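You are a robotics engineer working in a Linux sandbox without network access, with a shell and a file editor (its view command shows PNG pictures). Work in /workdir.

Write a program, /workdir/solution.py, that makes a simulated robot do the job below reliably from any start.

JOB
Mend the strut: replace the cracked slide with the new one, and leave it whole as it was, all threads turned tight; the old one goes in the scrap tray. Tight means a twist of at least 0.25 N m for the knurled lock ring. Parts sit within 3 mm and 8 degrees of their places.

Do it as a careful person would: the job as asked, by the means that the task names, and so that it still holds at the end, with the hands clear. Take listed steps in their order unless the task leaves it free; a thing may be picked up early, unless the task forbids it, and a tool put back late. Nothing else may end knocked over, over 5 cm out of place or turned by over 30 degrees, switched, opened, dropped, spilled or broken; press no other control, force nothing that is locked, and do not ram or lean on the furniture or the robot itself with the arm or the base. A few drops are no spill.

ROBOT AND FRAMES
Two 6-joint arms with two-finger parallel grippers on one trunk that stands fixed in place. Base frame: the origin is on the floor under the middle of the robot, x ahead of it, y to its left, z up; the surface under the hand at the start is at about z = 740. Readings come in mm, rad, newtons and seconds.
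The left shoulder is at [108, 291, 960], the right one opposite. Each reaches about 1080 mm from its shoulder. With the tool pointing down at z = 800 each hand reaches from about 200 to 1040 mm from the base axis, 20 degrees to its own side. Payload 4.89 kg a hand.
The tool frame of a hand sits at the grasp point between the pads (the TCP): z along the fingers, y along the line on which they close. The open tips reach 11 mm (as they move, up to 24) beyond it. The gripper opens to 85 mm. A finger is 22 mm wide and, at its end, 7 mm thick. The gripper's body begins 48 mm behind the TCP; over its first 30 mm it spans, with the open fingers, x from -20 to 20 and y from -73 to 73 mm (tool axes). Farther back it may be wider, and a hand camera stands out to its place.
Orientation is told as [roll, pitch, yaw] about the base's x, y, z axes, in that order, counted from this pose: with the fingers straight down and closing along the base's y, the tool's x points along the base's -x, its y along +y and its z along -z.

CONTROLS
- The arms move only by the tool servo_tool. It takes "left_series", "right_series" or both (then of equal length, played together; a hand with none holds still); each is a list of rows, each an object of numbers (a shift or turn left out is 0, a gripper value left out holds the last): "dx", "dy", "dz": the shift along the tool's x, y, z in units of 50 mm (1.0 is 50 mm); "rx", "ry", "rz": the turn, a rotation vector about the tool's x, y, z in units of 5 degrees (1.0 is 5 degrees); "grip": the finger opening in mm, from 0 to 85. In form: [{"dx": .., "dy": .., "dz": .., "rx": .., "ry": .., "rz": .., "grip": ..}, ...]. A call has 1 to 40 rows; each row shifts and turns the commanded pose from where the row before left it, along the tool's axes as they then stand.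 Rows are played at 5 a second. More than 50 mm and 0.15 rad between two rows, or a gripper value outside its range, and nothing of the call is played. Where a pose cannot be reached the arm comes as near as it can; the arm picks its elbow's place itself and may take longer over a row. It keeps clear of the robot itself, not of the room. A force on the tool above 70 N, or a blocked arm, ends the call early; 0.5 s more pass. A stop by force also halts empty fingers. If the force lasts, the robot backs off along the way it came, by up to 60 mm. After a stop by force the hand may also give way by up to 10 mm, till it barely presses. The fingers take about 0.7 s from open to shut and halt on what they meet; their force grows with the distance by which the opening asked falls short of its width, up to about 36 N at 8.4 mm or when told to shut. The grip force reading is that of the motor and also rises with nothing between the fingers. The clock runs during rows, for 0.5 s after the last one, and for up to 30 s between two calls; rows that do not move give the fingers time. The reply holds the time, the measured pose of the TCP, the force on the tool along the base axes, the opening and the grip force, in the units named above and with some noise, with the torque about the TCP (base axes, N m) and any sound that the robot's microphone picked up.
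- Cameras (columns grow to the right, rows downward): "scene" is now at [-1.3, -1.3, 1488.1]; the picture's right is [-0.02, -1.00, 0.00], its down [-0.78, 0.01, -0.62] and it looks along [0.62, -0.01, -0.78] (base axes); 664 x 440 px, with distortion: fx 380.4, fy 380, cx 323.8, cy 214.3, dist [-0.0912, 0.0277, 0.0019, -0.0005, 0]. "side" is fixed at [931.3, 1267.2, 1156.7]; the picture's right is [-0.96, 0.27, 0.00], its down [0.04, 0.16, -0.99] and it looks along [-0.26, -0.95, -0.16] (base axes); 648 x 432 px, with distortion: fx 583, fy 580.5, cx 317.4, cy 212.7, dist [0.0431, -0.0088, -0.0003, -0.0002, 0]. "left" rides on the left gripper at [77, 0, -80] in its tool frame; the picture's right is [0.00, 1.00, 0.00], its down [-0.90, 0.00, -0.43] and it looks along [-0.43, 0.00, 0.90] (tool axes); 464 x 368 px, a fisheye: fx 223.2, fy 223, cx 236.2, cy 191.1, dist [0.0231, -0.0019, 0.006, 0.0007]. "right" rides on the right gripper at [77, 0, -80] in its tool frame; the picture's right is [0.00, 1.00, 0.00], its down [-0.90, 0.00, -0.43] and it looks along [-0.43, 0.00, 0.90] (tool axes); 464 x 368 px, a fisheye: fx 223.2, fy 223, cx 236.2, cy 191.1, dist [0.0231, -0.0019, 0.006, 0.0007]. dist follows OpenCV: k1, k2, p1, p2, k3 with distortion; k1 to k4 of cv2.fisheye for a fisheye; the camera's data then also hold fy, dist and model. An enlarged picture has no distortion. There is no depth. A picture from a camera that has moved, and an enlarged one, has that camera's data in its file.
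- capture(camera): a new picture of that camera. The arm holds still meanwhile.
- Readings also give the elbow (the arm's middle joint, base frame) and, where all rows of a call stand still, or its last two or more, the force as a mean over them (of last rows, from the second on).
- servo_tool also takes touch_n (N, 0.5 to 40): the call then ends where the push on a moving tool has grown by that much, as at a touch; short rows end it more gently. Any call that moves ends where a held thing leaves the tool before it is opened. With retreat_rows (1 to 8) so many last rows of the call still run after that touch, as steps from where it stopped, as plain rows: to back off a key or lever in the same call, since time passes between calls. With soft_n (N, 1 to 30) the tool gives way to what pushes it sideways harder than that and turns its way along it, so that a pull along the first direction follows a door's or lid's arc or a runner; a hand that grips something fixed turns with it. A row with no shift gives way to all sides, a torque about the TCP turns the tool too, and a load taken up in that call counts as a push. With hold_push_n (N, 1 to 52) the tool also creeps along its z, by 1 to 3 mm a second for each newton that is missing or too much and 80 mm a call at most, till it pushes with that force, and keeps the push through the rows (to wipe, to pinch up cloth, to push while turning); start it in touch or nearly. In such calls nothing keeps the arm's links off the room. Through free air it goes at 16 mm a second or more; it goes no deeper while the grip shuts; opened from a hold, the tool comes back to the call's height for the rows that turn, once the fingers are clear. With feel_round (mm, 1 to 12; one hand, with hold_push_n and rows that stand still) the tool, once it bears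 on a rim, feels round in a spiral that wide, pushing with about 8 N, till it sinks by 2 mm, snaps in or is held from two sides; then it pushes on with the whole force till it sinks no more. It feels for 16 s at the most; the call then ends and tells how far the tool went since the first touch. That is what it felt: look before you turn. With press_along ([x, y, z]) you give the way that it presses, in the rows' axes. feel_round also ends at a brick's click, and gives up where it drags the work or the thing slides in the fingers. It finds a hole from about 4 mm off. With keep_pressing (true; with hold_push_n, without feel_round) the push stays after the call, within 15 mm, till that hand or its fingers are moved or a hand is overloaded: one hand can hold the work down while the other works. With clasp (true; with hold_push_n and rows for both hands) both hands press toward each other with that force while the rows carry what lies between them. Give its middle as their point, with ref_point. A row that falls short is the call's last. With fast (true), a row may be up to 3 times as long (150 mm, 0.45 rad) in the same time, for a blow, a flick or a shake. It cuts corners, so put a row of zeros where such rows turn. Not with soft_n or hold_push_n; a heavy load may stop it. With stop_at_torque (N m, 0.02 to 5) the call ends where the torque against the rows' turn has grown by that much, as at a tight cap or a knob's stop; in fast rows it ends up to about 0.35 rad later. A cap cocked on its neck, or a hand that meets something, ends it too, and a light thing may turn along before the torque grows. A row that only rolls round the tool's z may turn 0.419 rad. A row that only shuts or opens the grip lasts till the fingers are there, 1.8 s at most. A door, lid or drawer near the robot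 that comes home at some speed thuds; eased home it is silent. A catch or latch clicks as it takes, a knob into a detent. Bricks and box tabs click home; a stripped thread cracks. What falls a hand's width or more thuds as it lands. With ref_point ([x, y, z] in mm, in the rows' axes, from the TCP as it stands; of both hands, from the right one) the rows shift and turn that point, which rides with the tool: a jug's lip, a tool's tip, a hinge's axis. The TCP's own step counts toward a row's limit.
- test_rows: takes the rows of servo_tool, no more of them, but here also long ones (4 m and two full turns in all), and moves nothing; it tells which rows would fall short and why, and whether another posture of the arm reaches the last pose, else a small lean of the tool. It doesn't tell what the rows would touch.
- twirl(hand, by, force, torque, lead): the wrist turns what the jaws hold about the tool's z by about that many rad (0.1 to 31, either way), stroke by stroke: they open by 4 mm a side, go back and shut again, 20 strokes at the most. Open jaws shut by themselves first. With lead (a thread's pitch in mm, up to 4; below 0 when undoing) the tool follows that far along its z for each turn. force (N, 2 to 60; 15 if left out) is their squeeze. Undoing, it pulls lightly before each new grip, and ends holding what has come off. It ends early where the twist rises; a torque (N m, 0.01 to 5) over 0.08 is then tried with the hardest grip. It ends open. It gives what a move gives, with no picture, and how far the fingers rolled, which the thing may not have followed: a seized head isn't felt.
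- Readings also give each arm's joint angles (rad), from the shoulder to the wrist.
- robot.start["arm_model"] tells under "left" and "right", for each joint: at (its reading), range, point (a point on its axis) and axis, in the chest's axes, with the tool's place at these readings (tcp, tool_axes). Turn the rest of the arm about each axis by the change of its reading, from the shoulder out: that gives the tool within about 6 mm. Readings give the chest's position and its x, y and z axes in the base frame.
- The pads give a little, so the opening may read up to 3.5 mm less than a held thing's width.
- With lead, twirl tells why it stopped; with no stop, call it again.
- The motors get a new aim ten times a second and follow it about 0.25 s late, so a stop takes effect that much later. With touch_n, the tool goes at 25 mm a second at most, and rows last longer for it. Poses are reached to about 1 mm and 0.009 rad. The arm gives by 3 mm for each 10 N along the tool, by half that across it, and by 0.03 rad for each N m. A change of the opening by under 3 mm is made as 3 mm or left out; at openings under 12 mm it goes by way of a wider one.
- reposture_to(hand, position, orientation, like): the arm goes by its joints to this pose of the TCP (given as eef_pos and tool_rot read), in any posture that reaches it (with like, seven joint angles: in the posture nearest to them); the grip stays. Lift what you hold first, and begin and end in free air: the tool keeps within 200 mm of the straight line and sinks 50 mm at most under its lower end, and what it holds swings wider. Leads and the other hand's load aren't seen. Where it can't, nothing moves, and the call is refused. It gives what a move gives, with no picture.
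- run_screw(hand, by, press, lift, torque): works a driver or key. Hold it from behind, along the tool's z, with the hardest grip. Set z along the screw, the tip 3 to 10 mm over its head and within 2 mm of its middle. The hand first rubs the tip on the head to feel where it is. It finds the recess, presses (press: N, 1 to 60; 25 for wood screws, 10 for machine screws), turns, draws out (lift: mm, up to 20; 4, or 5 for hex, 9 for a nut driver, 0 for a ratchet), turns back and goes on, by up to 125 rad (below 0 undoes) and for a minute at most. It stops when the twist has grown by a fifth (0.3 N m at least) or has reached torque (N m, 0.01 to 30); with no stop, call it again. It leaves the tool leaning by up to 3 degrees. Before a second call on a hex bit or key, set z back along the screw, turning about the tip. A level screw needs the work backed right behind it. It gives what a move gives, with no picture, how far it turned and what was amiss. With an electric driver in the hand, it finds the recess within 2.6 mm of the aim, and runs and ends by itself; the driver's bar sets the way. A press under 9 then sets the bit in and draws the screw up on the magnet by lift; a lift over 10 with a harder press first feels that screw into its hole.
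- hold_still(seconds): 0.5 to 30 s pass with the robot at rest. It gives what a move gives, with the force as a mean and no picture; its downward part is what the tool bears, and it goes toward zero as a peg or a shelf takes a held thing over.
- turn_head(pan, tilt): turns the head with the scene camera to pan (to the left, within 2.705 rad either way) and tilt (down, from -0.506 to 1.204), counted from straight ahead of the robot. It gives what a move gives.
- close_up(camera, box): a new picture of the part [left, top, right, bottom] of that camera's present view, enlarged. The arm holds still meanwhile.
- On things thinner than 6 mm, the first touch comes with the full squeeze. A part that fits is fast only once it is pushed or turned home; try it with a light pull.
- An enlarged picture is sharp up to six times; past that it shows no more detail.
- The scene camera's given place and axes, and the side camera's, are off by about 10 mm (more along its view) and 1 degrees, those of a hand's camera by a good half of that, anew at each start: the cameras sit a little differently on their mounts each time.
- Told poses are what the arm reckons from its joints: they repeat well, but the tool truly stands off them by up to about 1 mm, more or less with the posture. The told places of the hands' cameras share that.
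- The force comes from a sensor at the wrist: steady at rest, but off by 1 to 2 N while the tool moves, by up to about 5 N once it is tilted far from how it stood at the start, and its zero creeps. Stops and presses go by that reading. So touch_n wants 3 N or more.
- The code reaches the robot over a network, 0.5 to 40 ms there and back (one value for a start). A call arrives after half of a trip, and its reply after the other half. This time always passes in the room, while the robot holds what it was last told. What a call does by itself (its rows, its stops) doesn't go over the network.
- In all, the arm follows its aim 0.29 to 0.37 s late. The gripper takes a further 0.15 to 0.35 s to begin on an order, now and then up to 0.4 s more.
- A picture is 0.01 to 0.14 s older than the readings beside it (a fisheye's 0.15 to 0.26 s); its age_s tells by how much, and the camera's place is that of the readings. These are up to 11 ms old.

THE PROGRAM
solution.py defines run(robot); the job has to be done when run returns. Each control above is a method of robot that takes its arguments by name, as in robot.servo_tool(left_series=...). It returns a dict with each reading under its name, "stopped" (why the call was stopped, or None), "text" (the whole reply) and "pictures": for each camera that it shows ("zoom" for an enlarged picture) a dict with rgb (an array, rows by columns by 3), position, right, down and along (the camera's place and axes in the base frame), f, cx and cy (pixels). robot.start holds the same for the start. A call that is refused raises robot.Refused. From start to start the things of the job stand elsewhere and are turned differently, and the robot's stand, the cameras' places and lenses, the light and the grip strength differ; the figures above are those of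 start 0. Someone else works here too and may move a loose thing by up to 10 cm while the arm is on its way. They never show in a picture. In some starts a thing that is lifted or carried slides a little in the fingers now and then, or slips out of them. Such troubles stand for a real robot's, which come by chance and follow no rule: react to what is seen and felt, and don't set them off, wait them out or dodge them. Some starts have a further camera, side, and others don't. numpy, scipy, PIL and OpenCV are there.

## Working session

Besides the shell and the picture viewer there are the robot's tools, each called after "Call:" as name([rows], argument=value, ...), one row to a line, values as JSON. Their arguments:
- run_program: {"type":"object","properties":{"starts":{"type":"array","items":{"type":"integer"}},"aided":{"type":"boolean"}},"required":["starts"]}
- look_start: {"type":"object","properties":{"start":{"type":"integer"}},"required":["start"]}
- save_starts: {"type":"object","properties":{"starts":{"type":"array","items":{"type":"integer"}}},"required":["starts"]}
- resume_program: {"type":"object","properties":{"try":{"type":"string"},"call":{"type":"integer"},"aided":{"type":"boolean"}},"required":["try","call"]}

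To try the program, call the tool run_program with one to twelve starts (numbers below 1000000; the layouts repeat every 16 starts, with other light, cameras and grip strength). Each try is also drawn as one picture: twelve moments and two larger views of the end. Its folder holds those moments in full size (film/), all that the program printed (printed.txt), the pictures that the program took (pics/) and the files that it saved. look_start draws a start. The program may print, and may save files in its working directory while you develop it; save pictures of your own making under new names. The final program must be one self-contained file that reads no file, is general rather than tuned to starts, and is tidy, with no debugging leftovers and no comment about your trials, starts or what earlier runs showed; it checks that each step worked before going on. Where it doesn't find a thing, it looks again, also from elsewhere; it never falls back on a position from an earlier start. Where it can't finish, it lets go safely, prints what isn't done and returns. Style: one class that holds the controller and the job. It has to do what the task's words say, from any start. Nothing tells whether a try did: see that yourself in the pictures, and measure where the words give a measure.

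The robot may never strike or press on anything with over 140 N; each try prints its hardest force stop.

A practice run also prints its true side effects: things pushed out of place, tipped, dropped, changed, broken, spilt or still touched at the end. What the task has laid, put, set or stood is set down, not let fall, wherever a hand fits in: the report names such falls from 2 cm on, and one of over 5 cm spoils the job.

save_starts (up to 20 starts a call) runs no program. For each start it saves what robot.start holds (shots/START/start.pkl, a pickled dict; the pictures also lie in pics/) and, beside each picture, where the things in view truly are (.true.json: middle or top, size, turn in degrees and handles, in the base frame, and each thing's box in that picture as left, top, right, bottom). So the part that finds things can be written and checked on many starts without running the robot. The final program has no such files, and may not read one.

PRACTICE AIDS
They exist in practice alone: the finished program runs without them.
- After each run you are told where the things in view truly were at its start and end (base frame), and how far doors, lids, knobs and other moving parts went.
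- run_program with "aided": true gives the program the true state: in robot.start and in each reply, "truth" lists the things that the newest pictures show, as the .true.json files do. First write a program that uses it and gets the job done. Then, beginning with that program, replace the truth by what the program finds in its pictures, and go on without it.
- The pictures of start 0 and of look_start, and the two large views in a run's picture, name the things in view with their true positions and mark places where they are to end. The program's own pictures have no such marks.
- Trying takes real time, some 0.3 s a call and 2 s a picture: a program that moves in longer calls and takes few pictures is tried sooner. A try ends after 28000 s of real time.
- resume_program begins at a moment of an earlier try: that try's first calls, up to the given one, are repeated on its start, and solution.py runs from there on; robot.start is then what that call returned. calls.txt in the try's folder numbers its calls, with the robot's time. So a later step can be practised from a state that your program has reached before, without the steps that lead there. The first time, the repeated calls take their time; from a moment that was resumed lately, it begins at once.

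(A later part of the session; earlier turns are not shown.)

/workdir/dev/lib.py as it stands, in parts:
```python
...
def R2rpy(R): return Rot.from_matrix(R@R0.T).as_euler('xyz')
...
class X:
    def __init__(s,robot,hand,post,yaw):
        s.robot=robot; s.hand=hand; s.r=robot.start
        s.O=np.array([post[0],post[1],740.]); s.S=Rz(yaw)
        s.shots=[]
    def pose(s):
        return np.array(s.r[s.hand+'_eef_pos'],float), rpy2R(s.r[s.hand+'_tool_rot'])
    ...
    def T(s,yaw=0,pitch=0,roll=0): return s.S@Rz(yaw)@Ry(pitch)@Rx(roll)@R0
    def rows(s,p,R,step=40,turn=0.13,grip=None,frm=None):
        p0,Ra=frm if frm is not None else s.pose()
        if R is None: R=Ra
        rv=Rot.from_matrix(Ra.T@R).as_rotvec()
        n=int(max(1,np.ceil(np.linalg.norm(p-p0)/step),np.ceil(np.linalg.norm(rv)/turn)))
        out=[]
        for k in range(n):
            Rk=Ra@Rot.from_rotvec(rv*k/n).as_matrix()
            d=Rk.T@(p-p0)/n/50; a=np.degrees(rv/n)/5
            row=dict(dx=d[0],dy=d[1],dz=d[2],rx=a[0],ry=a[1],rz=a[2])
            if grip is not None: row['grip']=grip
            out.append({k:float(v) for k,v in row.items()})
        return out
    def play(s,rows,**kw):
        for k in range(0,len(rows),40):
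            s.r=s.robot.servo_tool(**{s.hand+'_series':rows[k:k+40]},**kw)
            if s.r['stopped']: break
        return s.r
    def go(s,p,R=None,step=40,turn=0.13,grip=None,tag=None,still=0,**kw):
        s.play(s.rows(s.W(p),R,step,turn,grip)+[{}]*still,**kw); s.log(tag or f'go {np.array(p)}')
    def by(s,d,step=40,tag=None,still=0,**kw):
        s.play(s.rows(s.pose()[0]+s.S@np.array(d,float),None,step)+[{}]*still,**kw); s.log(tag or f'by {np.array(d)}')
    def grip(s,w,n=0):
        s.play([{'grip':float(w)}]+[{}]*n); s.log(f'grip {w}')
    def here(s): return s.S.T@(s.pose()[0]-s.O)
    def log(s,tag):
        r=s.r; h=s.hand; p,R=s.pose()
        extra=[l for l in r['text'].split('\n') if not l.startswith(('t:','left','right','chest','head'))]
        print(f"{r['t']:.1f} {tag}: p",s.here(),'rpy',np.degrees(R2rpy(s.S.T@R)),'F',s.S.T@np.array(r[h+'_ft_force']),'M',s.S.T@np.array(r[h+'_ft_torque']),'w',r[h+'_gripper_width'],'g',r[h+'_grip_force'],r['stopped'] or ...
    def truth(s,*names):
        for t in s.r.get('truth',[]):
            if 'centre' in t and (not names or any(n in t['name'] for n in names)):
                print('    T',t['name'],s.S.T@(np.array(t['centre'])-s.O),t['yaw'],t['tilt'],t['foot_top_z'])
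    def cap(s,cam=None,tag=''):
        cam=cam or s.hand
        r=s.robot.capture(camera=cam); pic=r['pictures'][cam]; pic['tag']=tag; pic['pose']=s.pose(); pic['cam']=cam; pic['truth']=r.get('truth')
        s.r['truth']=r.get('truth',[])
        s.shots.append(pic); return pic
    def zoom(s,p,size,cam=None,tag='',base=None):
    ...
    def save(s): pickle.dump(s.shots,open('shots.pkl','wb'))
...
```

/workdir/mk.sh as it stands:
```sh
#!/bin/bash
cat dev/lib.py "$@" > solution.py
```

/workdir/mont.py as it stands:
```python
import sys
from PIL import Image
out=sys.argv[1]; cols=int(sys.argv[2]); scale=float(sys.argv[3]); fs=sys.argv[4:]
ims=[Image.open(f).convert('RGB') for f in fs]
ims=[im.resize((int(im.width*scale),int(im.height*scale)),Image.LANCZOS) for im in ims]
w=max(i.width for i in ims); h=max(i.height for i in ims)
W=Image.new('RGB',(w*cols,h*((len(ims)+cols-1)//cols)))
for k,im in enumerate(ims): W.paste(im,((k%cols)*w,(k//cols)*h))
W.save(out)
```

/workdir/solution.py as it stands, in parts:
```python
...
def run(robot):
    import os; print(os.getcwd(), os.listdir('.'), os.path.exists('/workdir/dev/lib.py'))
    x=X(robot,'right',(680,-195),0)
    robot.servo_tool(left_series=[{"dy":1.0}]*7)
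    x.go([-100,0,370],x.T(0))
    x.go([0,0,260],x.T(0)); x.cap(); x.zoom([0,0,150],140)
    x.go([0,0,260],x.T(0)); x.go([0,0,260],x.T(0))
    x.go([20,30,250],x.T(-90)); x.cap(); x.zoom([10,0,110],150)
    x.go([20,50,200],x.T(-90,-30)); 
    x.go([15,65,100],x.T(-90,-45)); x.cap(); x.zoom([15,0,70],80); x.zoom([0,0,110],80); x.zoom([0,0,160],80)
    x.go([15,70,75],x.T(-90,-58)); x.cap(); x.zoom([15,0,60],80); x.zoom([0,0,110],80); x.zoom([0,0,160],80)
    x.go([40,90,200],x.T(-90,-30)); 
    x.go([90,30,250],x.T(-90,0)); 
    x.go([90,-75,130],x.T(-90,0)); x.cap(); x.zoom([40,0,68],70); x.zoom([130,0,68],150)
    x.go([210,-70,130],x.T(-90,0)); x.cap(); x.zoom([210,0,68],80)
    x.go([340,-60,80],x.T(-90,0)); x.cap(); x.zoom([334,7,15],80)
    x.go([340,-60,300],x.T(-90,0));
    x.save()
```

Call:
run_program(starts=[1], aided=true)

```text
start 1: the program ran to its end; ended at 25 s after 34 calls; force stops 0; side effects: none; picture: runs/003_start1/film.png
truly, at the start (base frame, mm): new slide middle [1014.0, -188.0, 755.0], turned -25.0 degrees; brace tube middle [804.0, -195.0, 808.0], turned -180.0 degrees; brace pin middle [710.0, -184.0, 808.0], turned -180.0 degrees; spacer sleeve middle [680.0, -195.0, 833.0], turned -180.0 degrees; strap collar middle [670.0, -195.0, 851.0], turned -180.0 degrees; knurled lock ring middle [680.0, -195.0, 866.0], turned -180.0 degrees; eye cap middle [680.0, -195.0, 907.0], turned -180.0 degrees; cracked slide middle [694.0, -195.0, 807.0], turned -180.0 degrees; scrap tray top [386.0, -190.0, 744.0], turned -164.0 degrees; set screw box middle [390.0, -470.0, 762.0], turned 177.0 degrees; strut leaflet middle [713.0, -395.0, 873.0], turned 171.0 degrees; scrap tray middle [386.0, -190.0, 755.0],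 turned -164.0 degrees
truly, at the end (base frame, mm): new slide middle [1014.0, -188.0, 755.0], turned -25.0 degrees; brace tube middle [804.0, -195.0, 808.0], turned -180.0 degrees; brace pin middle [710.0, -184.0, 808.0], turned -180.0 degrees; spacer sleeve middle [680.0, -195.0, 833.0], turned -180.0 degrees; strap collar middle [670.0, -195.0, 851.0], turned -180.0 degrees; knurled lock ring middle [680.0, -195.0, 866.0], turned -180.0 degrees; eye cap middle [680.0, -195.0, 907.0], turned -180.0 degrees; cracked slide middle [694.0, -195.0, 807.0], turned -180.0 degrees; scrap tray top [386.0, -190.0, 744.0], turned -164.0 degrees; seam tape roll middle [1130.0, -460.0, 746.0], turned 90.0 degrees; piping strip middle [1250.0, -266.0, 762.0], turned -180.0 degrees; strut leaflet middle [686.0, -432.0, 873.0], turned -175.0 degrees; piping strip middle [1294.0, -265.0, 762.0], turned -180.0 degrees; piping strip middle [1250.0, -94.0, 762.0], turned -180.0 degrees; piping strip middle [1294.0, -93.0, 762.0], turned -180.0 degrees; thread cone middle [1290.0, -469.0, 813.0], turned 137.0 degrees
/workdir/runs/003_start1 ['.link', 'solution.py', 'printed.txt', 'pics'] True
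4.9 go [-100    0  370]: p [-100.4   -1.3  369.7] rpy [-0.06  0.    0.11] F [-0.3  0.1 -0.6] M [ 0.   -0.04 -0.01] w 85.1 g 0.1  
7.2 go [  0   0 260]: p [ -0.5   0.7 261.1] rpy [-0.06  0.    0.11] F [-0.8  0.  -0.4] M [ 0.   -0.11 -0.01] w 85.1 g 0.0  
8.1 go [  0   0 260]: p [  0.6   0.4 260.2] rpy [-0.06  0.   -0.4 ] F [-0.7  0.3 -0.2] M [-0.04 -0.1  -0.01] w 85.1 g 0.1  
8.9 go [  0   0 260]: p [  0.4  -0.7 260.1] rpy [-0.11  0.    0.11] F [-0.2  0.4  0.1] M [-0.07 -0.03  0.01] w 85.1 g 0.0  
12.1 go [ 20  30 250]: p [ 19.6  30.4 249.7] rpy [  0.11   0.17 -90.01] F [-0.3 -0.4  0. ] M [ 0.06 -0.05  0.  ] w 85.1 g 0.1  
13.8 go [ 20  50 200]: p [ 19.9  49.7 199.9] rpy [  0.11 -29.79 -89.9 ] F [-0.5 -0.6 -0.9] M [-0.01 -0.05  0.12] w 85.1 g 0.1  
15.1 go [ 15  65 100]: p [14.8 65.1 99.6] rpy [  0.   -44.86 -90.18] F [-1.3 -0.3 -1.6] M [-0.15 -0.09  0.26] w 85.1 g 0.1  
16.4 go [15 70 75]: p [15.1 69.8 74.8] rpy [ -0.11 -58.1  -89.73] F [-1.7  0.  -1.9] M [-0.26 -0.07  0.36] w 85.1 g 0.2  
17.9 go [ 40  90 200]: p [ 39.6  90.4 200.1] rpy [ -0.4  -30.19 -89.78] F [-1.3  0.1 -1. ] M [-0.1  -0.13  0.18] w 85.1 g 0.1  
20.3 go [ 90  30 250]: p [ 89.9  29.9 249.4] rpy [  0.29  -0.11 -90.13] F [-0.7  0.1  0.1] M [-0.02 -0.09 -0.01] w 85.1 g 0.1  
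21.8 go [ 90 -75 130]: p [ 90.5 -75.5 129. ] rpy [  0.     0.17 -90.01] F [-0.4  0.2  0.1] M [-0.03 -0.04  0.  ] w 85.1 g 0.0  
23.0 go [210 -70 130]: p [209.1 -69.1 130. ] rpy [ -0.17   0.06 -90.01] F [-0.8  0.2  0.2] M [-0.02 -0.11 -0.01] w 85.1 g 0.0  
24.4 go [340 -60  80]: p [284.6 -63.9 100.8] rpy [  0.34   0.   -90.01] F [-0.6 -0.6 -0.4] M [ 0.07 -0.08  0.  ] w 85.1 g 0.0  the right forearm leant on something, up to 8 N
25.2 go [340 -60 300]: p [284.1 -63.8 105.8] rpy [  0.4    0.   -90.01] F [-0.4  0.1 -0.4] M [-0.01 -0.05  0.  ] w 85.1 g 0.0
```

```bash
cd /workdir; P=runs/003_start1/pics; ls $P | grep png | tr '\n' ' '; python3 mont.py view/a.png 3 1.0 $P/0[0-9][1-9]_right.png $P/0[1-9]0_right.png;  python3 mont.py view/b.png 3 1.15 $(ls $P/*zoom.png | head -6); python3 mont.py view/c.png 3 1.15 $(ls $P/*zoom.png | tail -6)
```

```text
000_left.png 000_right.png 000_scene.png 000_side.png 005_right.png 006_zoom.png 010_right.png 011_zoom.png 015_right.png 016_zoom.png 017_zoom.png 018_zoom.png 020_right.png 021_zoom.png 022_zoom.png 023_zoom.png 028_right.png 029_zoom.png 030_zoom.png 032_right.png 033_zoom.png 035_right.png 036_zoom.png 
```

View /workdir/view/a.png

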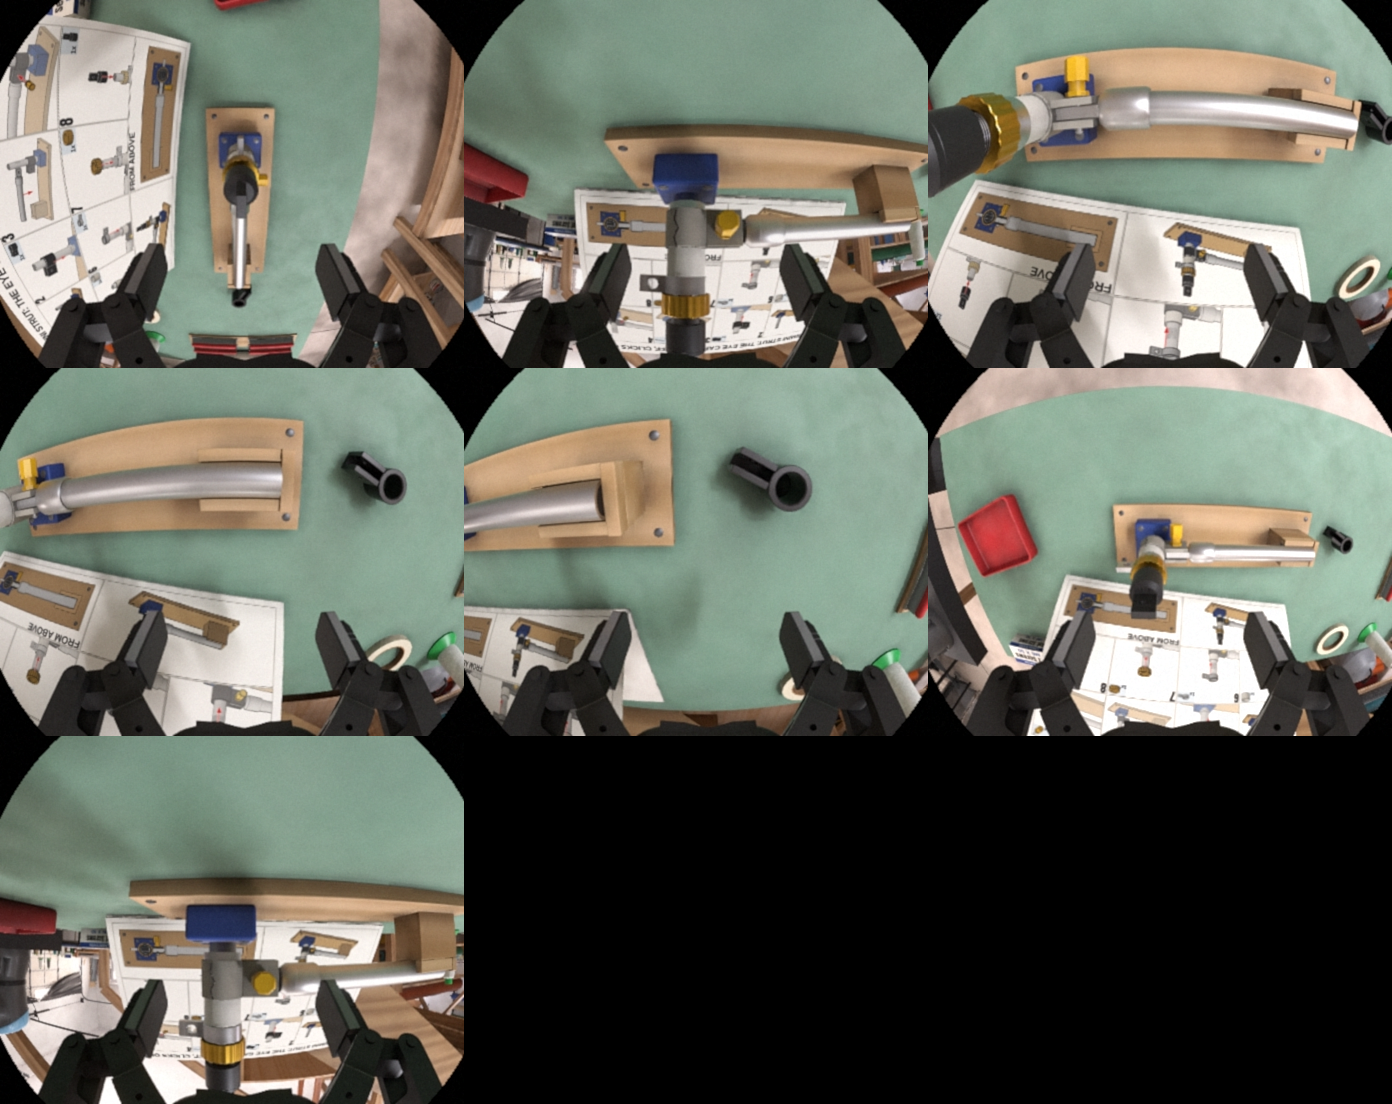

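View /workdir/view/b.png

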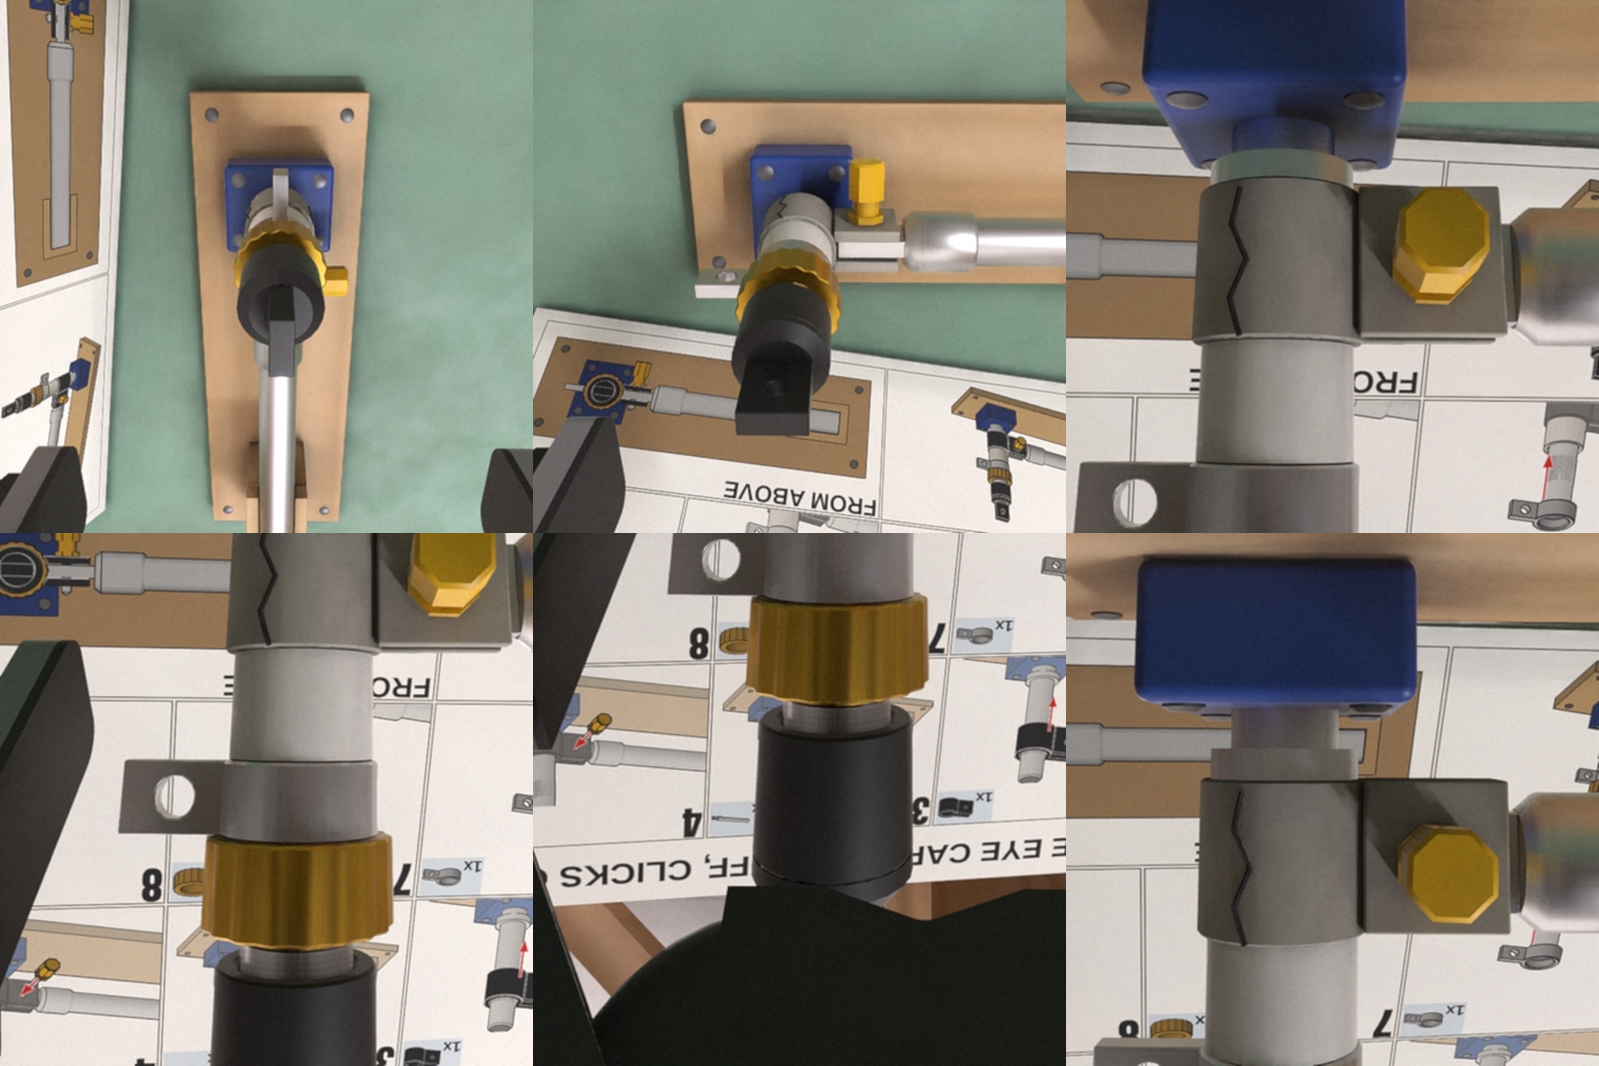

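View /workdir/view/c.png

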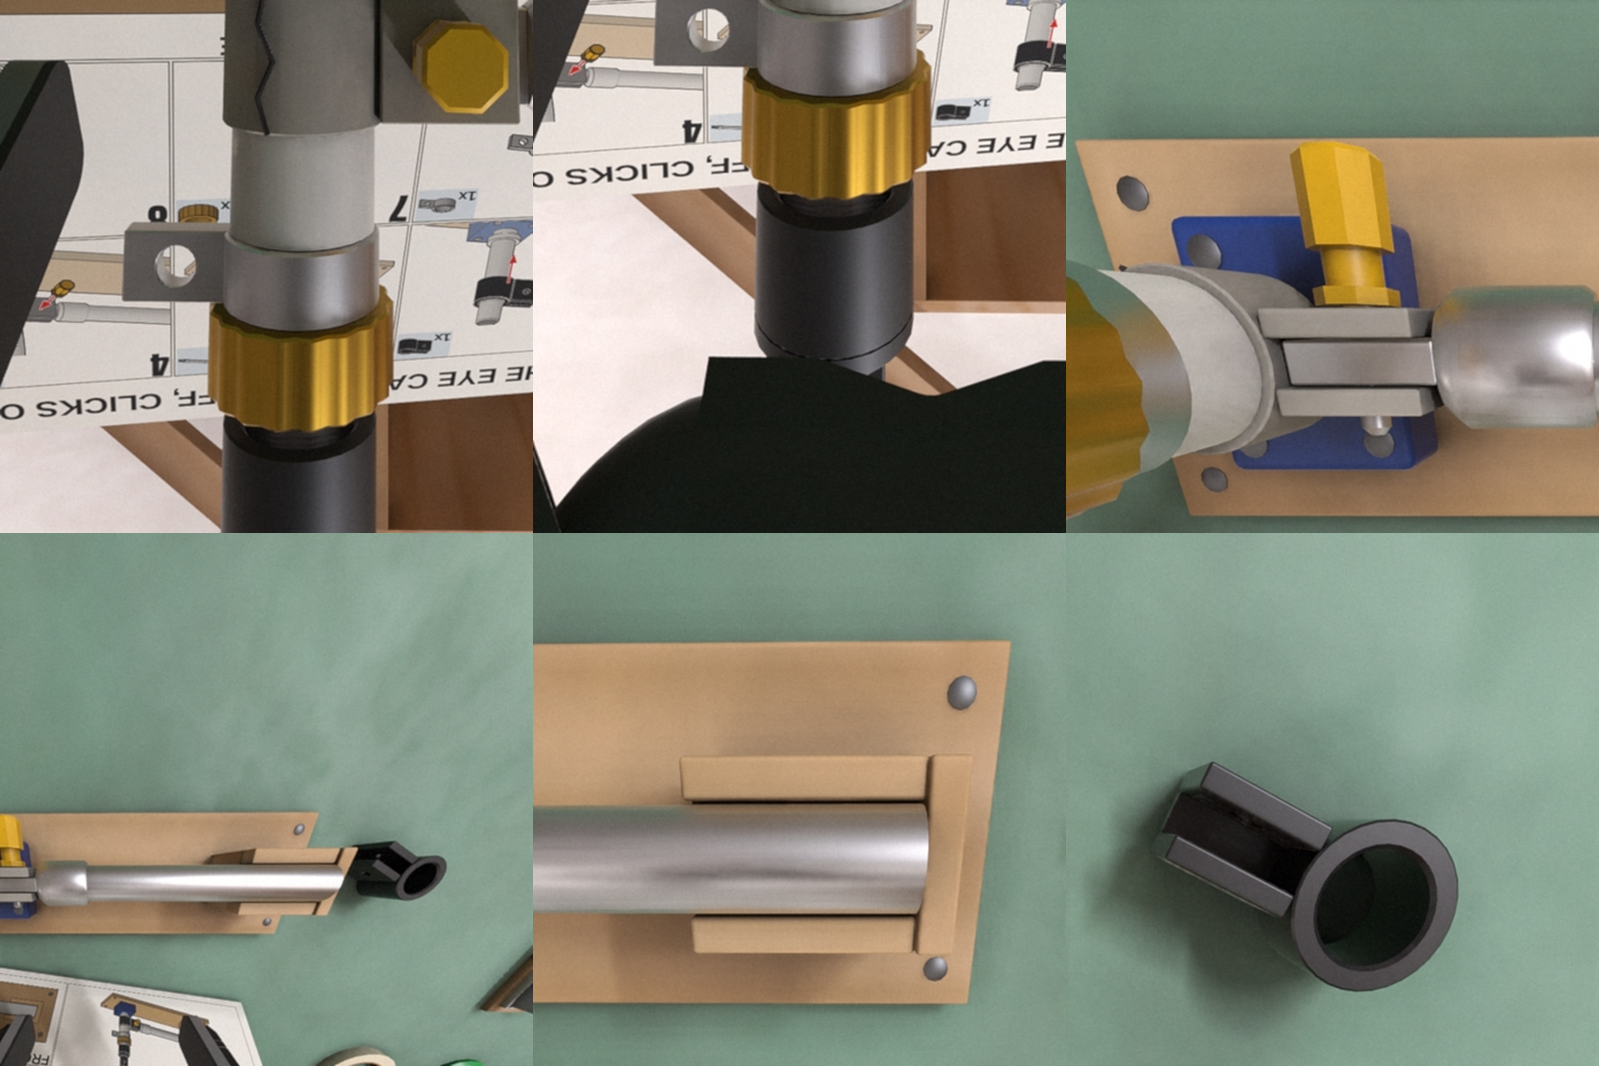

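```bash
cd /workdir; cat > dev/e2.py <<'EOF'
def run(robot):
    x=X(robot,'left',(689,131),45)
    x.S=np.eye(3); x.O=np.zeros(3)
    P=np.array([700,500,1060.])
    x.go(P,x.T(-16))
    x.zoom(P+[-20,0,70],230,'side'); 
    x.go(P,x.T(74)); x.zoom(P+[0,0,70],230,'side')
    for w in (50,30,15):
        x.grip(w); x.zoom(P+[0,0,30],130,'side'); x.cap()
    x.go(P,x.T(-16)); x.zoom(P+[-20,0,50],170,'side')
    for k in range(3): x.play([{}]); x.log('zero')
    for d in (0.2,0.2,0.2,0.2,0.2,-0.2,-0.2,-0.2,-0.2,-0.2): x.play([{'dy':d/50}]); x.log(f'dy {d}')
    for d in (0.2,0.2,0.2,-0.2,-0.2,-0.2): x.play([{'rz':d/5}]); x.log(f'rz {d}')
    for k in range(4): x.go(P,x.T(0),still=3)
    x.go(P+[50,50,-50],x.T(30),still=0)
    for k in range(3):
        x.r=robot.hold_still(seconds=0.5); x.log('hold')
    for k in range(3): x.play([{}]); x.log('zero')
    x.go(P,x.T(0),still=5)
    x.go(P+[50,50,-50],x.T(30),step=10,turn=0.04)
    x.save()
EOF
./mk.sh dev/e2.py
```

```text
(no output)
```

Call:
run_program(starts=[0], aided=true)

```text
start 0: the program ran to its end; ended at 49 s after 47 calls; force stops 0; side effects: none; picture: runs/004_start0/film.png
truly, at the start (base frame, mm): new slide middle [885.0, 205.0, 755.0], turned 53.0 degrees; brace tube middle [777.0, 218.0, 808.0], turned -135.0 degrees; brace pin middle [703.0, 159.0, 808.0], turned -135.0 degrees; spacer sleeve middle [689.0, 131.0, 833.0], turned -135.0 degrees; strap collar middle [682.0, 124.0, 851.0], turned -135.0 degrees; knurled lock ring middle [689.0, 131.0, 866.0], turned -135.0 degrees; eye cap middle [689.0, 131.0, 907.0], turned -135.0 degrees; cracked slide middle [699.0, 140.0, 807.0], turned -135.0 degrees; scrap tray top [458.0, -53.0, 744.0], turned -129.0 degrees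; scrap tray middle [458.0, -53.0, 755.0], turned -129.0 degrees; set screw box middle [679.0, -269.0, 762.0], turned -138.0 degrees; strut leaflet middle [857.0, -22.0, 873.0], turned -133.0 degrees
truly, at the end (base frame, mm): new slide middle [885.0, 205.0, 755.0], turned 53.0 degrees; brace tube middle [777.0, 218.0, 808.0], turned -135.0 degrees; brace pin middle [703.0, 159.0, 808.0], turned -135.0 degrees; spacer sleeve middle [689.0, 131.0, 833.0], turned -135.0 degrees; strap collar middle [682.0, 124.0, 851.0], turned -135.0 degrees; knurled lock ring middle [689.0, 131.0, 866.0], turned -135.0 degrees; eye cap middle [689.0, 131.0, 907.0], turned -135.0 degrees; cracked slide middle [699.0, 140.0, 807.0], turned -135.0 degrees; scrap tray top [458.0, -53.0, 744.0], turned -129.0 degrees; scrap tray middle [458.0, -53.0, 755.0], turned -129.0 degrees; piping strip middle [1021.0, 605.0, 762.0], turned -135.0 degrees; set screw box middle [679.0, -269.0, 762.0], turned -138.0 degrees; piping strip middle [1052.0, 636.0, 762.0], turned -135.0 degrees; strut leaflet middle [857.0, -22.0, 873.0], turned -133.0 degrees
0.03  0.  ] w 15.2 g 0.0  
23.6 dy -0.2: p [ 700.2  500.3 1060. ] rpy [ -0.    -0.11 -16.1 ] F [ 0.1  0.  -0.1] M [0.   0.01 0.  ] w 15.2 g 0.1  
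24.5 rz 0.2: p [ 700.2  500.3 1060. ] rpy [ -0.    -0.11 -16.1 ] F [-0.2  0.   0. ] M [ 0.   -0.04  0.01] w 15.2 g 0.1  
25.4 rz 0.2: p [ 700.2  500.3 1060. ] rpy [  0.    -0.11 -16.62] F [-0.5  0.1  0.2] M [-0.03 -0.08  0.01] w 15.2 g 0.0  
26.3 rz 0.2: p [ 700.2  500.3 1060. ] rpy [  0.    -0.11 -16.62] F [0.  0.3 0.1] M [-0.05 -0.01  0.01] w 15.2 g 0.0  
27.2 rz -0.2: p [ 700.2  500.3 1060. ] rpy [  0.    -0.11 -16.62] F [-0.1  0.1  0. ] M [-0.02 -0.02  0.01] w 15.2 g 0.1  
28.0 rz -0.2: p [ 700.2  500.3 1060. ] rpy [  0.    -0.11 -16.62] F [-0.2  0.4  0.3] M [-0.06 -0.04  0.  ] w 15.2 g 0.1  
28.9 rz -0.2: p [ 700.2  500.3 1060. ] rpy [ -0.    -0.11 -16.1 ] F [-0.1  0.1  0.2] M [-0.02 -0.01  0.  ] w 15.2 g 0.1  
30.8 go [ 700.  500. 1060.]: p [ 700.2  500.2 1060. ] rpy [ 0.   -0.11  0.  ] F [ 0.  -0.1  0.1] M [ 0.   -0.02  0.  ] w 15.2 g 0.0  
32.3 go [ 700.  500. 1060.]: p [ 699.7  499.5 1059.8] rpy [ 0.   -0.11  0.  ] F [-0.1  0.3  0. ] M [-0.05 -0.02  0.01] w 15.2 g 0.1  
33.8 go [ 700.  500. 1060.]: p [ 699.7  499.5 1059.9] rpy [ 0.   -0.11  0.  ] F [-0.1  0.3  0. ] M [-0.05 -0.03  0.01] w 15.2 g 0.2  
35.3 go [ 700.  500. 1060.]: p [ 700.6  500.4 1059.8] rpy [0.  0.4 0. ] F [-0.3 -0.1  0. ] M [ 0.01 -0.04  0.01] w 15.2 g 0.1  
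37.0 go [ 750.  550. 1010.]: p [ 750.3  550.7 1010.3] rpy [ 0.11 -0.11 30.08] F [-0.1  0.5 -0.3] M [-0.08 -0.02  0.01] w 15.2 g 0.0  
38.1 hold: p [ 750.2  550.3 1010.4] rpy [ 0.11  0.   30.08] F [-0.2  0.3  0.3] M [-0.04 -0.03  0.02] w 15.2 g 0.1  
39.1 hold: p [ 750.2  550.3 1010.4] rpy [ 0.11  0.   30.08] F [-0.3  0.3  0.1] M [-0.04 -0.03  0.02] w 15.2 g 0.1  
40.1 hold: p [ 750.2  550.3 1010.4] rpy [ 0.11  0.   30.08] F [-0.2  0.3 -0.2] M [-0.05 -0.05  0.02] w 15.2 g 0.0  
41.0 zero: p [ 750.2  550.3 1010.4] rpy [ 0.11  0.   30.08] F [-0.4 -0.1  0. ] M [ 0.   -0.07  0.02] w 15.2 g 0.1  
41.9 zero: p [ 750.2  550.3 1010.4] rpy [ 0.11  0.   30.08] F [-0.4  0.1  0.2] M [-0.02 -0.06  0.01] w 15.2 g 0.1  
42.7 zero: p [ 750.2  550.3 1010.4] rpy [ 0.11  0.   30.08] F [-0.2  0.2  0. ] M [-0.03 -0.05  0.02] w 15.2 g 0.0  
45.4 go [ 700.  500. 1060.]: p [ 699.4  500.  1060.3] rpy [ 0.17 -0.4  -0.11] F [ 0.1  0.2 -0.3] M [-0.05  0.02  0.  ] w 15.2 g 0.1  
48.9 go [ 750.  550. 1010.]: p [ 750.1  549.9 1009.5] rpy [ 0.11  0.23 29.97] F [-0.1 -0.3 -0.1] M [ 0.03 -0.03  0.02] w 15.2 g 0.1
```

```bash
cd /workdir; cut -c1-90 runs/004_start0/printed.txt | head -20; P=runs/004_start0/pics; python3 mont.py view/a.png 3 0.85 $P/*zoom.png;  python3 mont.py view/b.png 3 1 $P/0[0-9][1-9]_left.png $P/0[1-9]0_left.png; grep -o '"f": [0-9.]*' $P/*zoom.json
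```

```text
1.3 go [ 700.  500. 1060.]: p [ 699.9  500.2 1059.3] rpy [ -0.11   0.11 -16.1 ] F [-0.3  0
4.6 go [ 700.  500. 1060.]: p [ 700.1  499.9 1061.2] rpy [ 0.   -0.11 74.2 ] F [-0.2 -0.2 
5.9 grip 50: p [ 700.1  499.9 1061.2] rpy [ 0.   0.  74.2] F [-0.4  0.2 -0.2] M [-0.04 -0.
7.5 grip 30: p [ 700.1  499.9 1061.2] rpy [ 0.   0.  74.2] F [-0.1 -0.1  0. ] M [ 0.01 -0.
8.8 grip 15: p [ 700.1  499.9 1061.2] rpy [ 0.   0.  74.2] F [-0.3 -0.1 -0.1] M [ 0.   -0.
12.1 go [ 700.  500. 1060.]: p [ 700.2  499.8 1060.2] rpy [  0.    -0.11 -16.21] F [-0.1  
13.0 zero: p [ 700.2  499.8 1060.2] rpy [ -0.    -0.11 -16.1 ] F [ 0.   0.5 -0.1] M [-0.08
13.9 zero: p [ 700.2  499.8 1060.2] rpy [ -0.    -0.11 -16.1 ] F [-0.2  0.1 -0.2] M [-0.02
14.8 zero: p [ 700.2  499.8 1060.2] rpy [ -0.    -0.11 -16.1 ] F [ 0.   0.1 -0.4] M [-0.02
15.7 dy 0.2: p [ 700.2  499.8 1060.2] rpy [ -0.    -0.11 -16.1 ] F [-0.2  0.4 -0.1] M [-0.
16.6 dy 0.2: p [ 700.2  499.8 1060.2] rpy [ -0.    -0.11 -16.1 ] F [-0.1  0.2 -0.2] M [-0.
17.4 dy 0.2: p [ 700.3  500.9 1060.1] rpy [ -0.    -0.11 -16.1 ] F [-0.2  0.1 -0.2] M [-0.
18.3 dy 0.2: p [ 700.3  500.9 1060.1] rpy [ -0.    -0.11 -16.1 ] F [-0.3  0.1 -0.2] M [-0.
19.2 dy 0.2: p [ 700.3  500.9 1060.1] rpy [ -0.    -0.11 -16.1 ] F [-0.3  0.1  0.2] M [-0.
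20.1 dy -0.2: p [ 700.3  500.9 1060.1] rpy [ -0.    -0.11 -16.1 ] F [ 0.  -0.3  0. ] M [ 0
21.0 dy -0.2: p [ 700.3  500.9 1060.1] rpy [ -0.    -0.11 -16.1 ] F [-0.2  0.   0. ] M [-0
21.9 dy -0.2: p [ 700.3  500.9 1060.1] rpy [ -0.    -0.11 -16.1 ] F [-0.1 -0.1 -0.2] M [ 0
22.7 dy -0.2: p [ 700.2  500.1 1060.1] rpy [ -0.    -0.11 -16.1 ] F [-0.1  0.1 -0.1] M [-0
23.6 dy -0.2: p [ 700.2  500.3 1060. ] rpy [ -0.    -0.11 -16.1 ] F [ 0.1  0.  -0.1] M [0.
24.5 rz 0.2: p [ 700.2  500.3 1060. ] rpy [ -0.    -0.11 -16.1 ] F [-0.2  0.   0. ] M [ 0.
runs/004_start0/pics/002_zoom.json:"f": 1520.2
runs/004_start0/pics/004_zoom.json:"f": 1512.3
runs/004_start0/pics/007_zoom.json:"f": 2662.3
runs/004_start0/pics/010_zoom.json:"f": 2662.3
runs/004_start0/pics/013_zoom.json:"f": 2662.3
runs/004_start0/pics/017_zoom.json:"f": 2055.8Traceback (most recent call last):
  File "/workdir/mont.py", line 4, in <module>
    ims=[Image.open(f).convert('RGB') for f in fs]
         ~~~~~~~~~~^^^
    fp = builtins.open(filename, "rb")
FileNotFoundError: [Errno 2] No such file or directory: 'runs/004_start0/pics/0[1-9]0_left.png'
```

View /workdir/view/a.png

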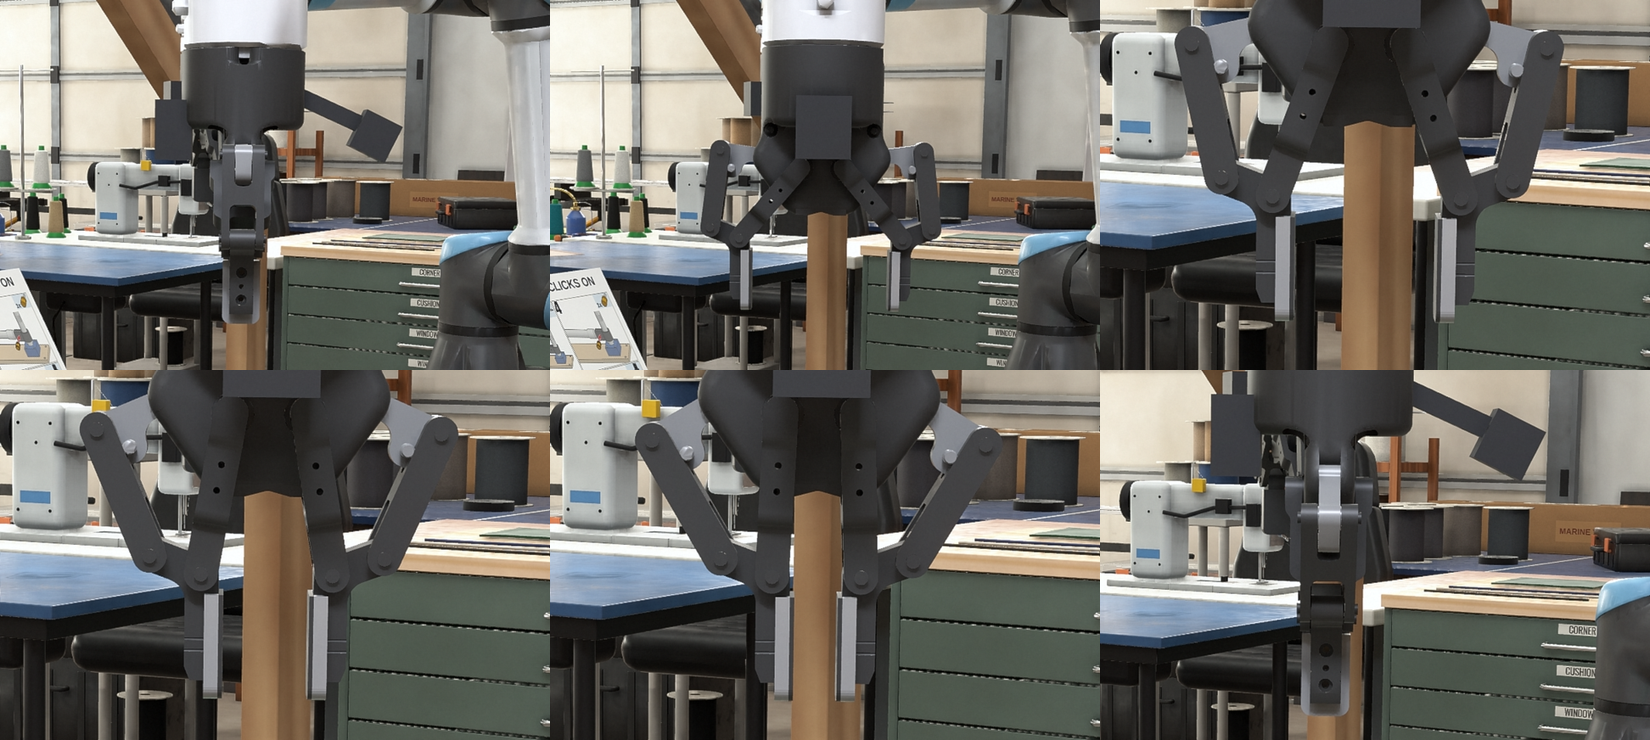

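```bash
cd /workdir
python3 - <<'EOF'
s=open('/workdir/dev/lib.py').read()
s=s.replace("        s.shots=[]\n","        s.shots=[]; s.cp,s.cR=s.pose(); s.n=1\n")
s=s.replace("p0,Ra=frm if frm is not None else s.pose()","p0,Ra=frm if frm is not None else (s.cp,s.cR)")
s=s.replace("""            if s.r['stopped']: break
        return s.r
""","""            for row in rows[k:k+40]:
                s.cp=s.cp+s.cR@np.array([row.get(a,0) for a in('dx','dy','dz')])*50
                s.cR=s.cR@Rot.from_rotvec(np.radians([row.get(a,0)*5 for a in('rx','ry','rz')])).as_matrix()
            s.sync(bool(s.r['stopped']) or 'hold_push_n' in kw or 'soft_n' in kw)
            if s.r['stopped']: break
        return s.r
    def sync(s,hard=True):
        p,R=s.pose(); F=R.T@np.array(s.r[s.hand+'_ft_force'])
        load=np.linalg.norm(F)
        if load>3: p=p-R@(F*[.15,.15,.3])
        if hard or (load<3 and np.linalg.norm(p-s.cp)>2): s.n=0
        elif load>3: return
        s.n+=1; g=max(1/s.n,0.2)
        s.cp=s.cp+g*(p-s.cp); s.cR=s.cR@Rot.from_rotvec(g*Rot.from_matrix(s.cR.T@R).as_rotvec()).as_matrix()
    def twirl(s,**kw):
        s.r=s.robot.twirl(hand=s.hand,**kw); s.sync(); s.log(f'twirl {kw}')
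""")
s=s.replace("s.rows(s.pose()[0]+s.S@np.array(d,float),None,step)","s.rows(s.cp+s.S@np.array(d,float),None,step)")
s=s.replace("def log(s,tag):\n","def log(s,tag):\n        np.set_printoptions(precision=2,suppress=True,formatter={'float':lambda v:f'{v:.4g}' if abs(v)>=.01 else '0'})\n")
s=s.replace("'rpy',np.degrees(R2rpy(s.S.T@R)),'F',s.S.T@np.array(r[h+'_ft_force']),'M',s.S.T@np.array(r[h+'_ft_torque'])","'rpy',np.degrees(R2rpy(s.S.T@R)).round(1),'F',(s.S.T@np.array(r[h+'_ft_force'])).round(1),'M',(s.S.T@np.array(r[h+'_ft_torque'])).round(2)").replace("p\",s.here(),","p\",s.here().round(1),")
s=s.replace("s.S.T@(np.array(t['centre'])-s.O),","(s.S.T@(np.array(t['centre'])-s.O)).round(1),")
open('/workdir/dev/lib.py','w').write(s)
EOF
cat > dev/e3.py <<'EOF'
def run(robot):
    x=X(robot,'left',(689.2,131.2),45)
    x.go([0,0,300],x.T(0),grip=55)
    x.go([0,0,170],x.T(0)); x.grip(0); x.cap(); x.zoom([0,0,160],70)
    for k in range(5): x.by([0,0,3],step=1.5,still=2)
    x.by([0,0,45]); x.cap(); x.zoom([0,0,200],70); x.truth('cap')
    x.by([-20,120,0]); x.go([-20,120,40]); x.by([0,0,-20],touch_n=4); x.grip(55); x.cap(); x.truth('cap')
    x.go([-20,120,230]); 
    x.go([0,60,170],x.T(-90,-45)); x.cap(); x.zoom([0,0,140],70)
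    x.go([0,0,230],x.T(0)); x.cap(); x.zoom([0,0,140],70)
    x.go([0,0,142.5],x.T(0))
    for k in range(5):
        x.twirl(by=-6.28,force=30,lead=-2.0); x.cap(); x.truth('ring')
        if x.r['left_gripper_width']<40: break
    x.save()
EOF
./mk.sh dev/e3.py
```

```text
(no output)
```

Call:
run_program(starts=[0], aided=true)

```text
start 0: the program ran to its end; ended at 255 s after 36 calls; force stops 0; side effects: none; picture: runs/005_start0/film.png
truly, at the start (base frame, mm): new slide middle [885.0, 205.0, 755.0], turned 53.0 degrees; brace tube middle [777.0, 218.0, 808.0], turned -135.0 degrees; brace pin middle [703.0, 159.0, 808.0], turned -135.0 degrees; spacer sleeve middle [689.0, 131.0, 833.0], turned -135.0 degrees; strap collar middle [682.0, 124.0, 851.0], turned -135.0 degrees; knurled lock ring middle [689.0, 131.0, 866.0], turned -135.0 degrees; eye cap middle [689.0, 131.0, 907.0], turned -135.0 degrees; cracked slide middle [699.0, 140.0, 807.0], turned -135.0 degrees; scrap tray top [458.0, -53.0, 744.0], turned -129.0 degrees; scrap tray middle [458.0, -53.0, 755.0], turned -129.0 degrees; set screw box middle [679.0, -269.0, 762.0], turned -138.0 degrees; strut leaflet middle [857.0, -22.0, 873.0], turned -133.0 degrees
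truly, at the end (base frame, mm): new slide middle [885.0, 205.0, 755.0], turned 53.0 degrees; brace tube middle [777.0, 219.0, 808.0], turned -135.0 degrees; brace pin middle [702.0, 160.0, 808.0], turned -133.0 degrees; spacer sleeve middle [689.0, 131.0, 833.0], turned -134.0 degrees; strap collar middle [683.0, 122.0, 851.0], turned -127.0 degrees; knurled lock ring middle [689.0, 131.0, 870.0], turned -177.0 degrees; eye cap middle [603.0, 198.0, 767.0], turned -117.0 degrees; cracked slide middle [699.0, 141.0, 807.0], turned -134.0 degrees; scrap tray top [458.0, -53.0, 744.0], turned -129.0 degrees; strut leaflet middle [857.0, -22.0, 873.0], turned -133.0 degrees; scrap tray middle [458.0, -53.0, 755.0], turned -129.0 degrees; set screw box middle [679.0, -269.0, 762.0], turned -138.0 degrees
7 227] -135.0 0 [940.0, 994.0]
16.0 by [-20 120   0]: p [-20.2 120.2 230.1] rpy [-0.3 -0.1 -0.2] F [-0.1 0.1 -0.2] M [-0.02 -0.02 0] w 30.3 g 36.1  
17.7 go [-20 120  40]: p [-20.5 120.1 40.3] rpy [-0.3 -0.1 -0.2] F [-0.5 0.2 -0.4] M [-0.04 -0.06 0] w 29.2 g 35.8  
19.3 by [  0   0 -20]: p [-20.6 119.9 23.8] rpy [-0.2 0 -0.2] F [-0.1 0.2 1.1] M [-0.01 0.01 0.02] w 29.2 g 35.3 stopped in row 1 (left hand): the force on the tool changed by as much as was asked; the commanded pose now lies on the row's line, as far along as the tool got stopped in row 1 (left hand): the force on the tool changed by as much as was asked; the commanded pose now lies on the row's line, as far along as the tool got
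20.8 grip 55: p [-20.6 119.9 23.9] rpy [-0.2 0 -0.2] F [-0.1 0.4 0.2] M [-0.07 -0.01 0.01] w 54.8 g 0.1  
    T eye cap [-13.7 108.2 27] -117.0 0 [740.0, 794.0]
22.7 go [-20 120 230]: p [-20.4 119.9 230.6] rpy [-0.2 -0.1 -0.2] F [0 0.3 -0.2] M [-0.07 0 -0.01] w 54.8 g 0.1  
26.2 go [  0  60 170]: p [0 60.7 170.3] rpy [0.1 -44.8 -89.5] F [0 0.1 -0.6] M [-0.05 -0.05 0.01] w 54.8 g 0.0  
29.7 go [  0   0 230]: p [0.1 0.5 230.1] rpy [0.2 0 0.2] F [0.1 0.4 -0.2] M [-0.06 0.04 0] w 54.8 g 0.1  
31.1 go [0 0 142.5]: p [0.6 -0.1 142.3] rpy [0.2 0 0.1] F [-0.2 -0.1 0] M [-0.01 -0.04 0.01] w 54.8 g 0.0  
76.8 twirl {'by': -6.28, 'force': 30, 'lead': -2.0}: p [0.1 -0.6 144.5] rpy [-0.1 -0.2 -0.8] F [-0.2 -0.1 0.1] M [0.01 -0.04 0] w 54.4 g 0.0  fingers rolled: -6.283 | strokes: 4
    T knurled lock ring [-0.3 0 127] -135.0 0 [859.0, 875.0]
114.2 twirl {'by': -6.28, 'force': 30, 'lead': -2.0}: p [-0.3 -0.7 146.7] rpy [0.6 -0.8 -1] F [0.1 0.4 0] M [-0.06 0.01 0.02] w 54.4 g 0.0  fingers rolled: -6.283 | strokes: 4
    T knurled lock ring [-0.3 0 129] -136.0 0 [861.0, 877.0]
153.6 twirl {'by': -6.28, 'force': 30, 'lead': -2.0}: p [0.1 -0.8 148.6] rpy [0.6 -0.6 -1.3] F [0.1 0.1 0.1] M [-0.02 0.02 0.01] w 54.4 g 0.0  fingers rolled: -6.283 | strokes: 4
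    T knurled lock ring [-0.3 0 130] -136.0 0 [862.0, 878.0]
203.8 twirl {'by': -6.28, 'force': 30, 'lead': -2.0}: p [-0.5 -0.9 151.1] rpy [0.7 -0.8 5.2] F [0.4 0.4 0] M [-0.06 0.06 0.02] w 54.0 g 0.1  fingers rolled: -6.283 | strokes: 6
    T knurled lock ring [0.4 -0.7 130] -149.0 0 [862.0, 878.0]
254.5 twirl {'by': -6.28, 'force': 30, 'lead': -2.0}: p [-0.6 -0.7 153.3] rpy [0.9 -0.6 13.4] F [0.2 0.5 0.5] M [-0.08 0.05 0.01] w 57.4 g 0.0  fingers rolled: -6.283 | strokes: 6
    T knurled lock ring [-0.3 0 130] -177.0 0 [862.0, 878.0]
```

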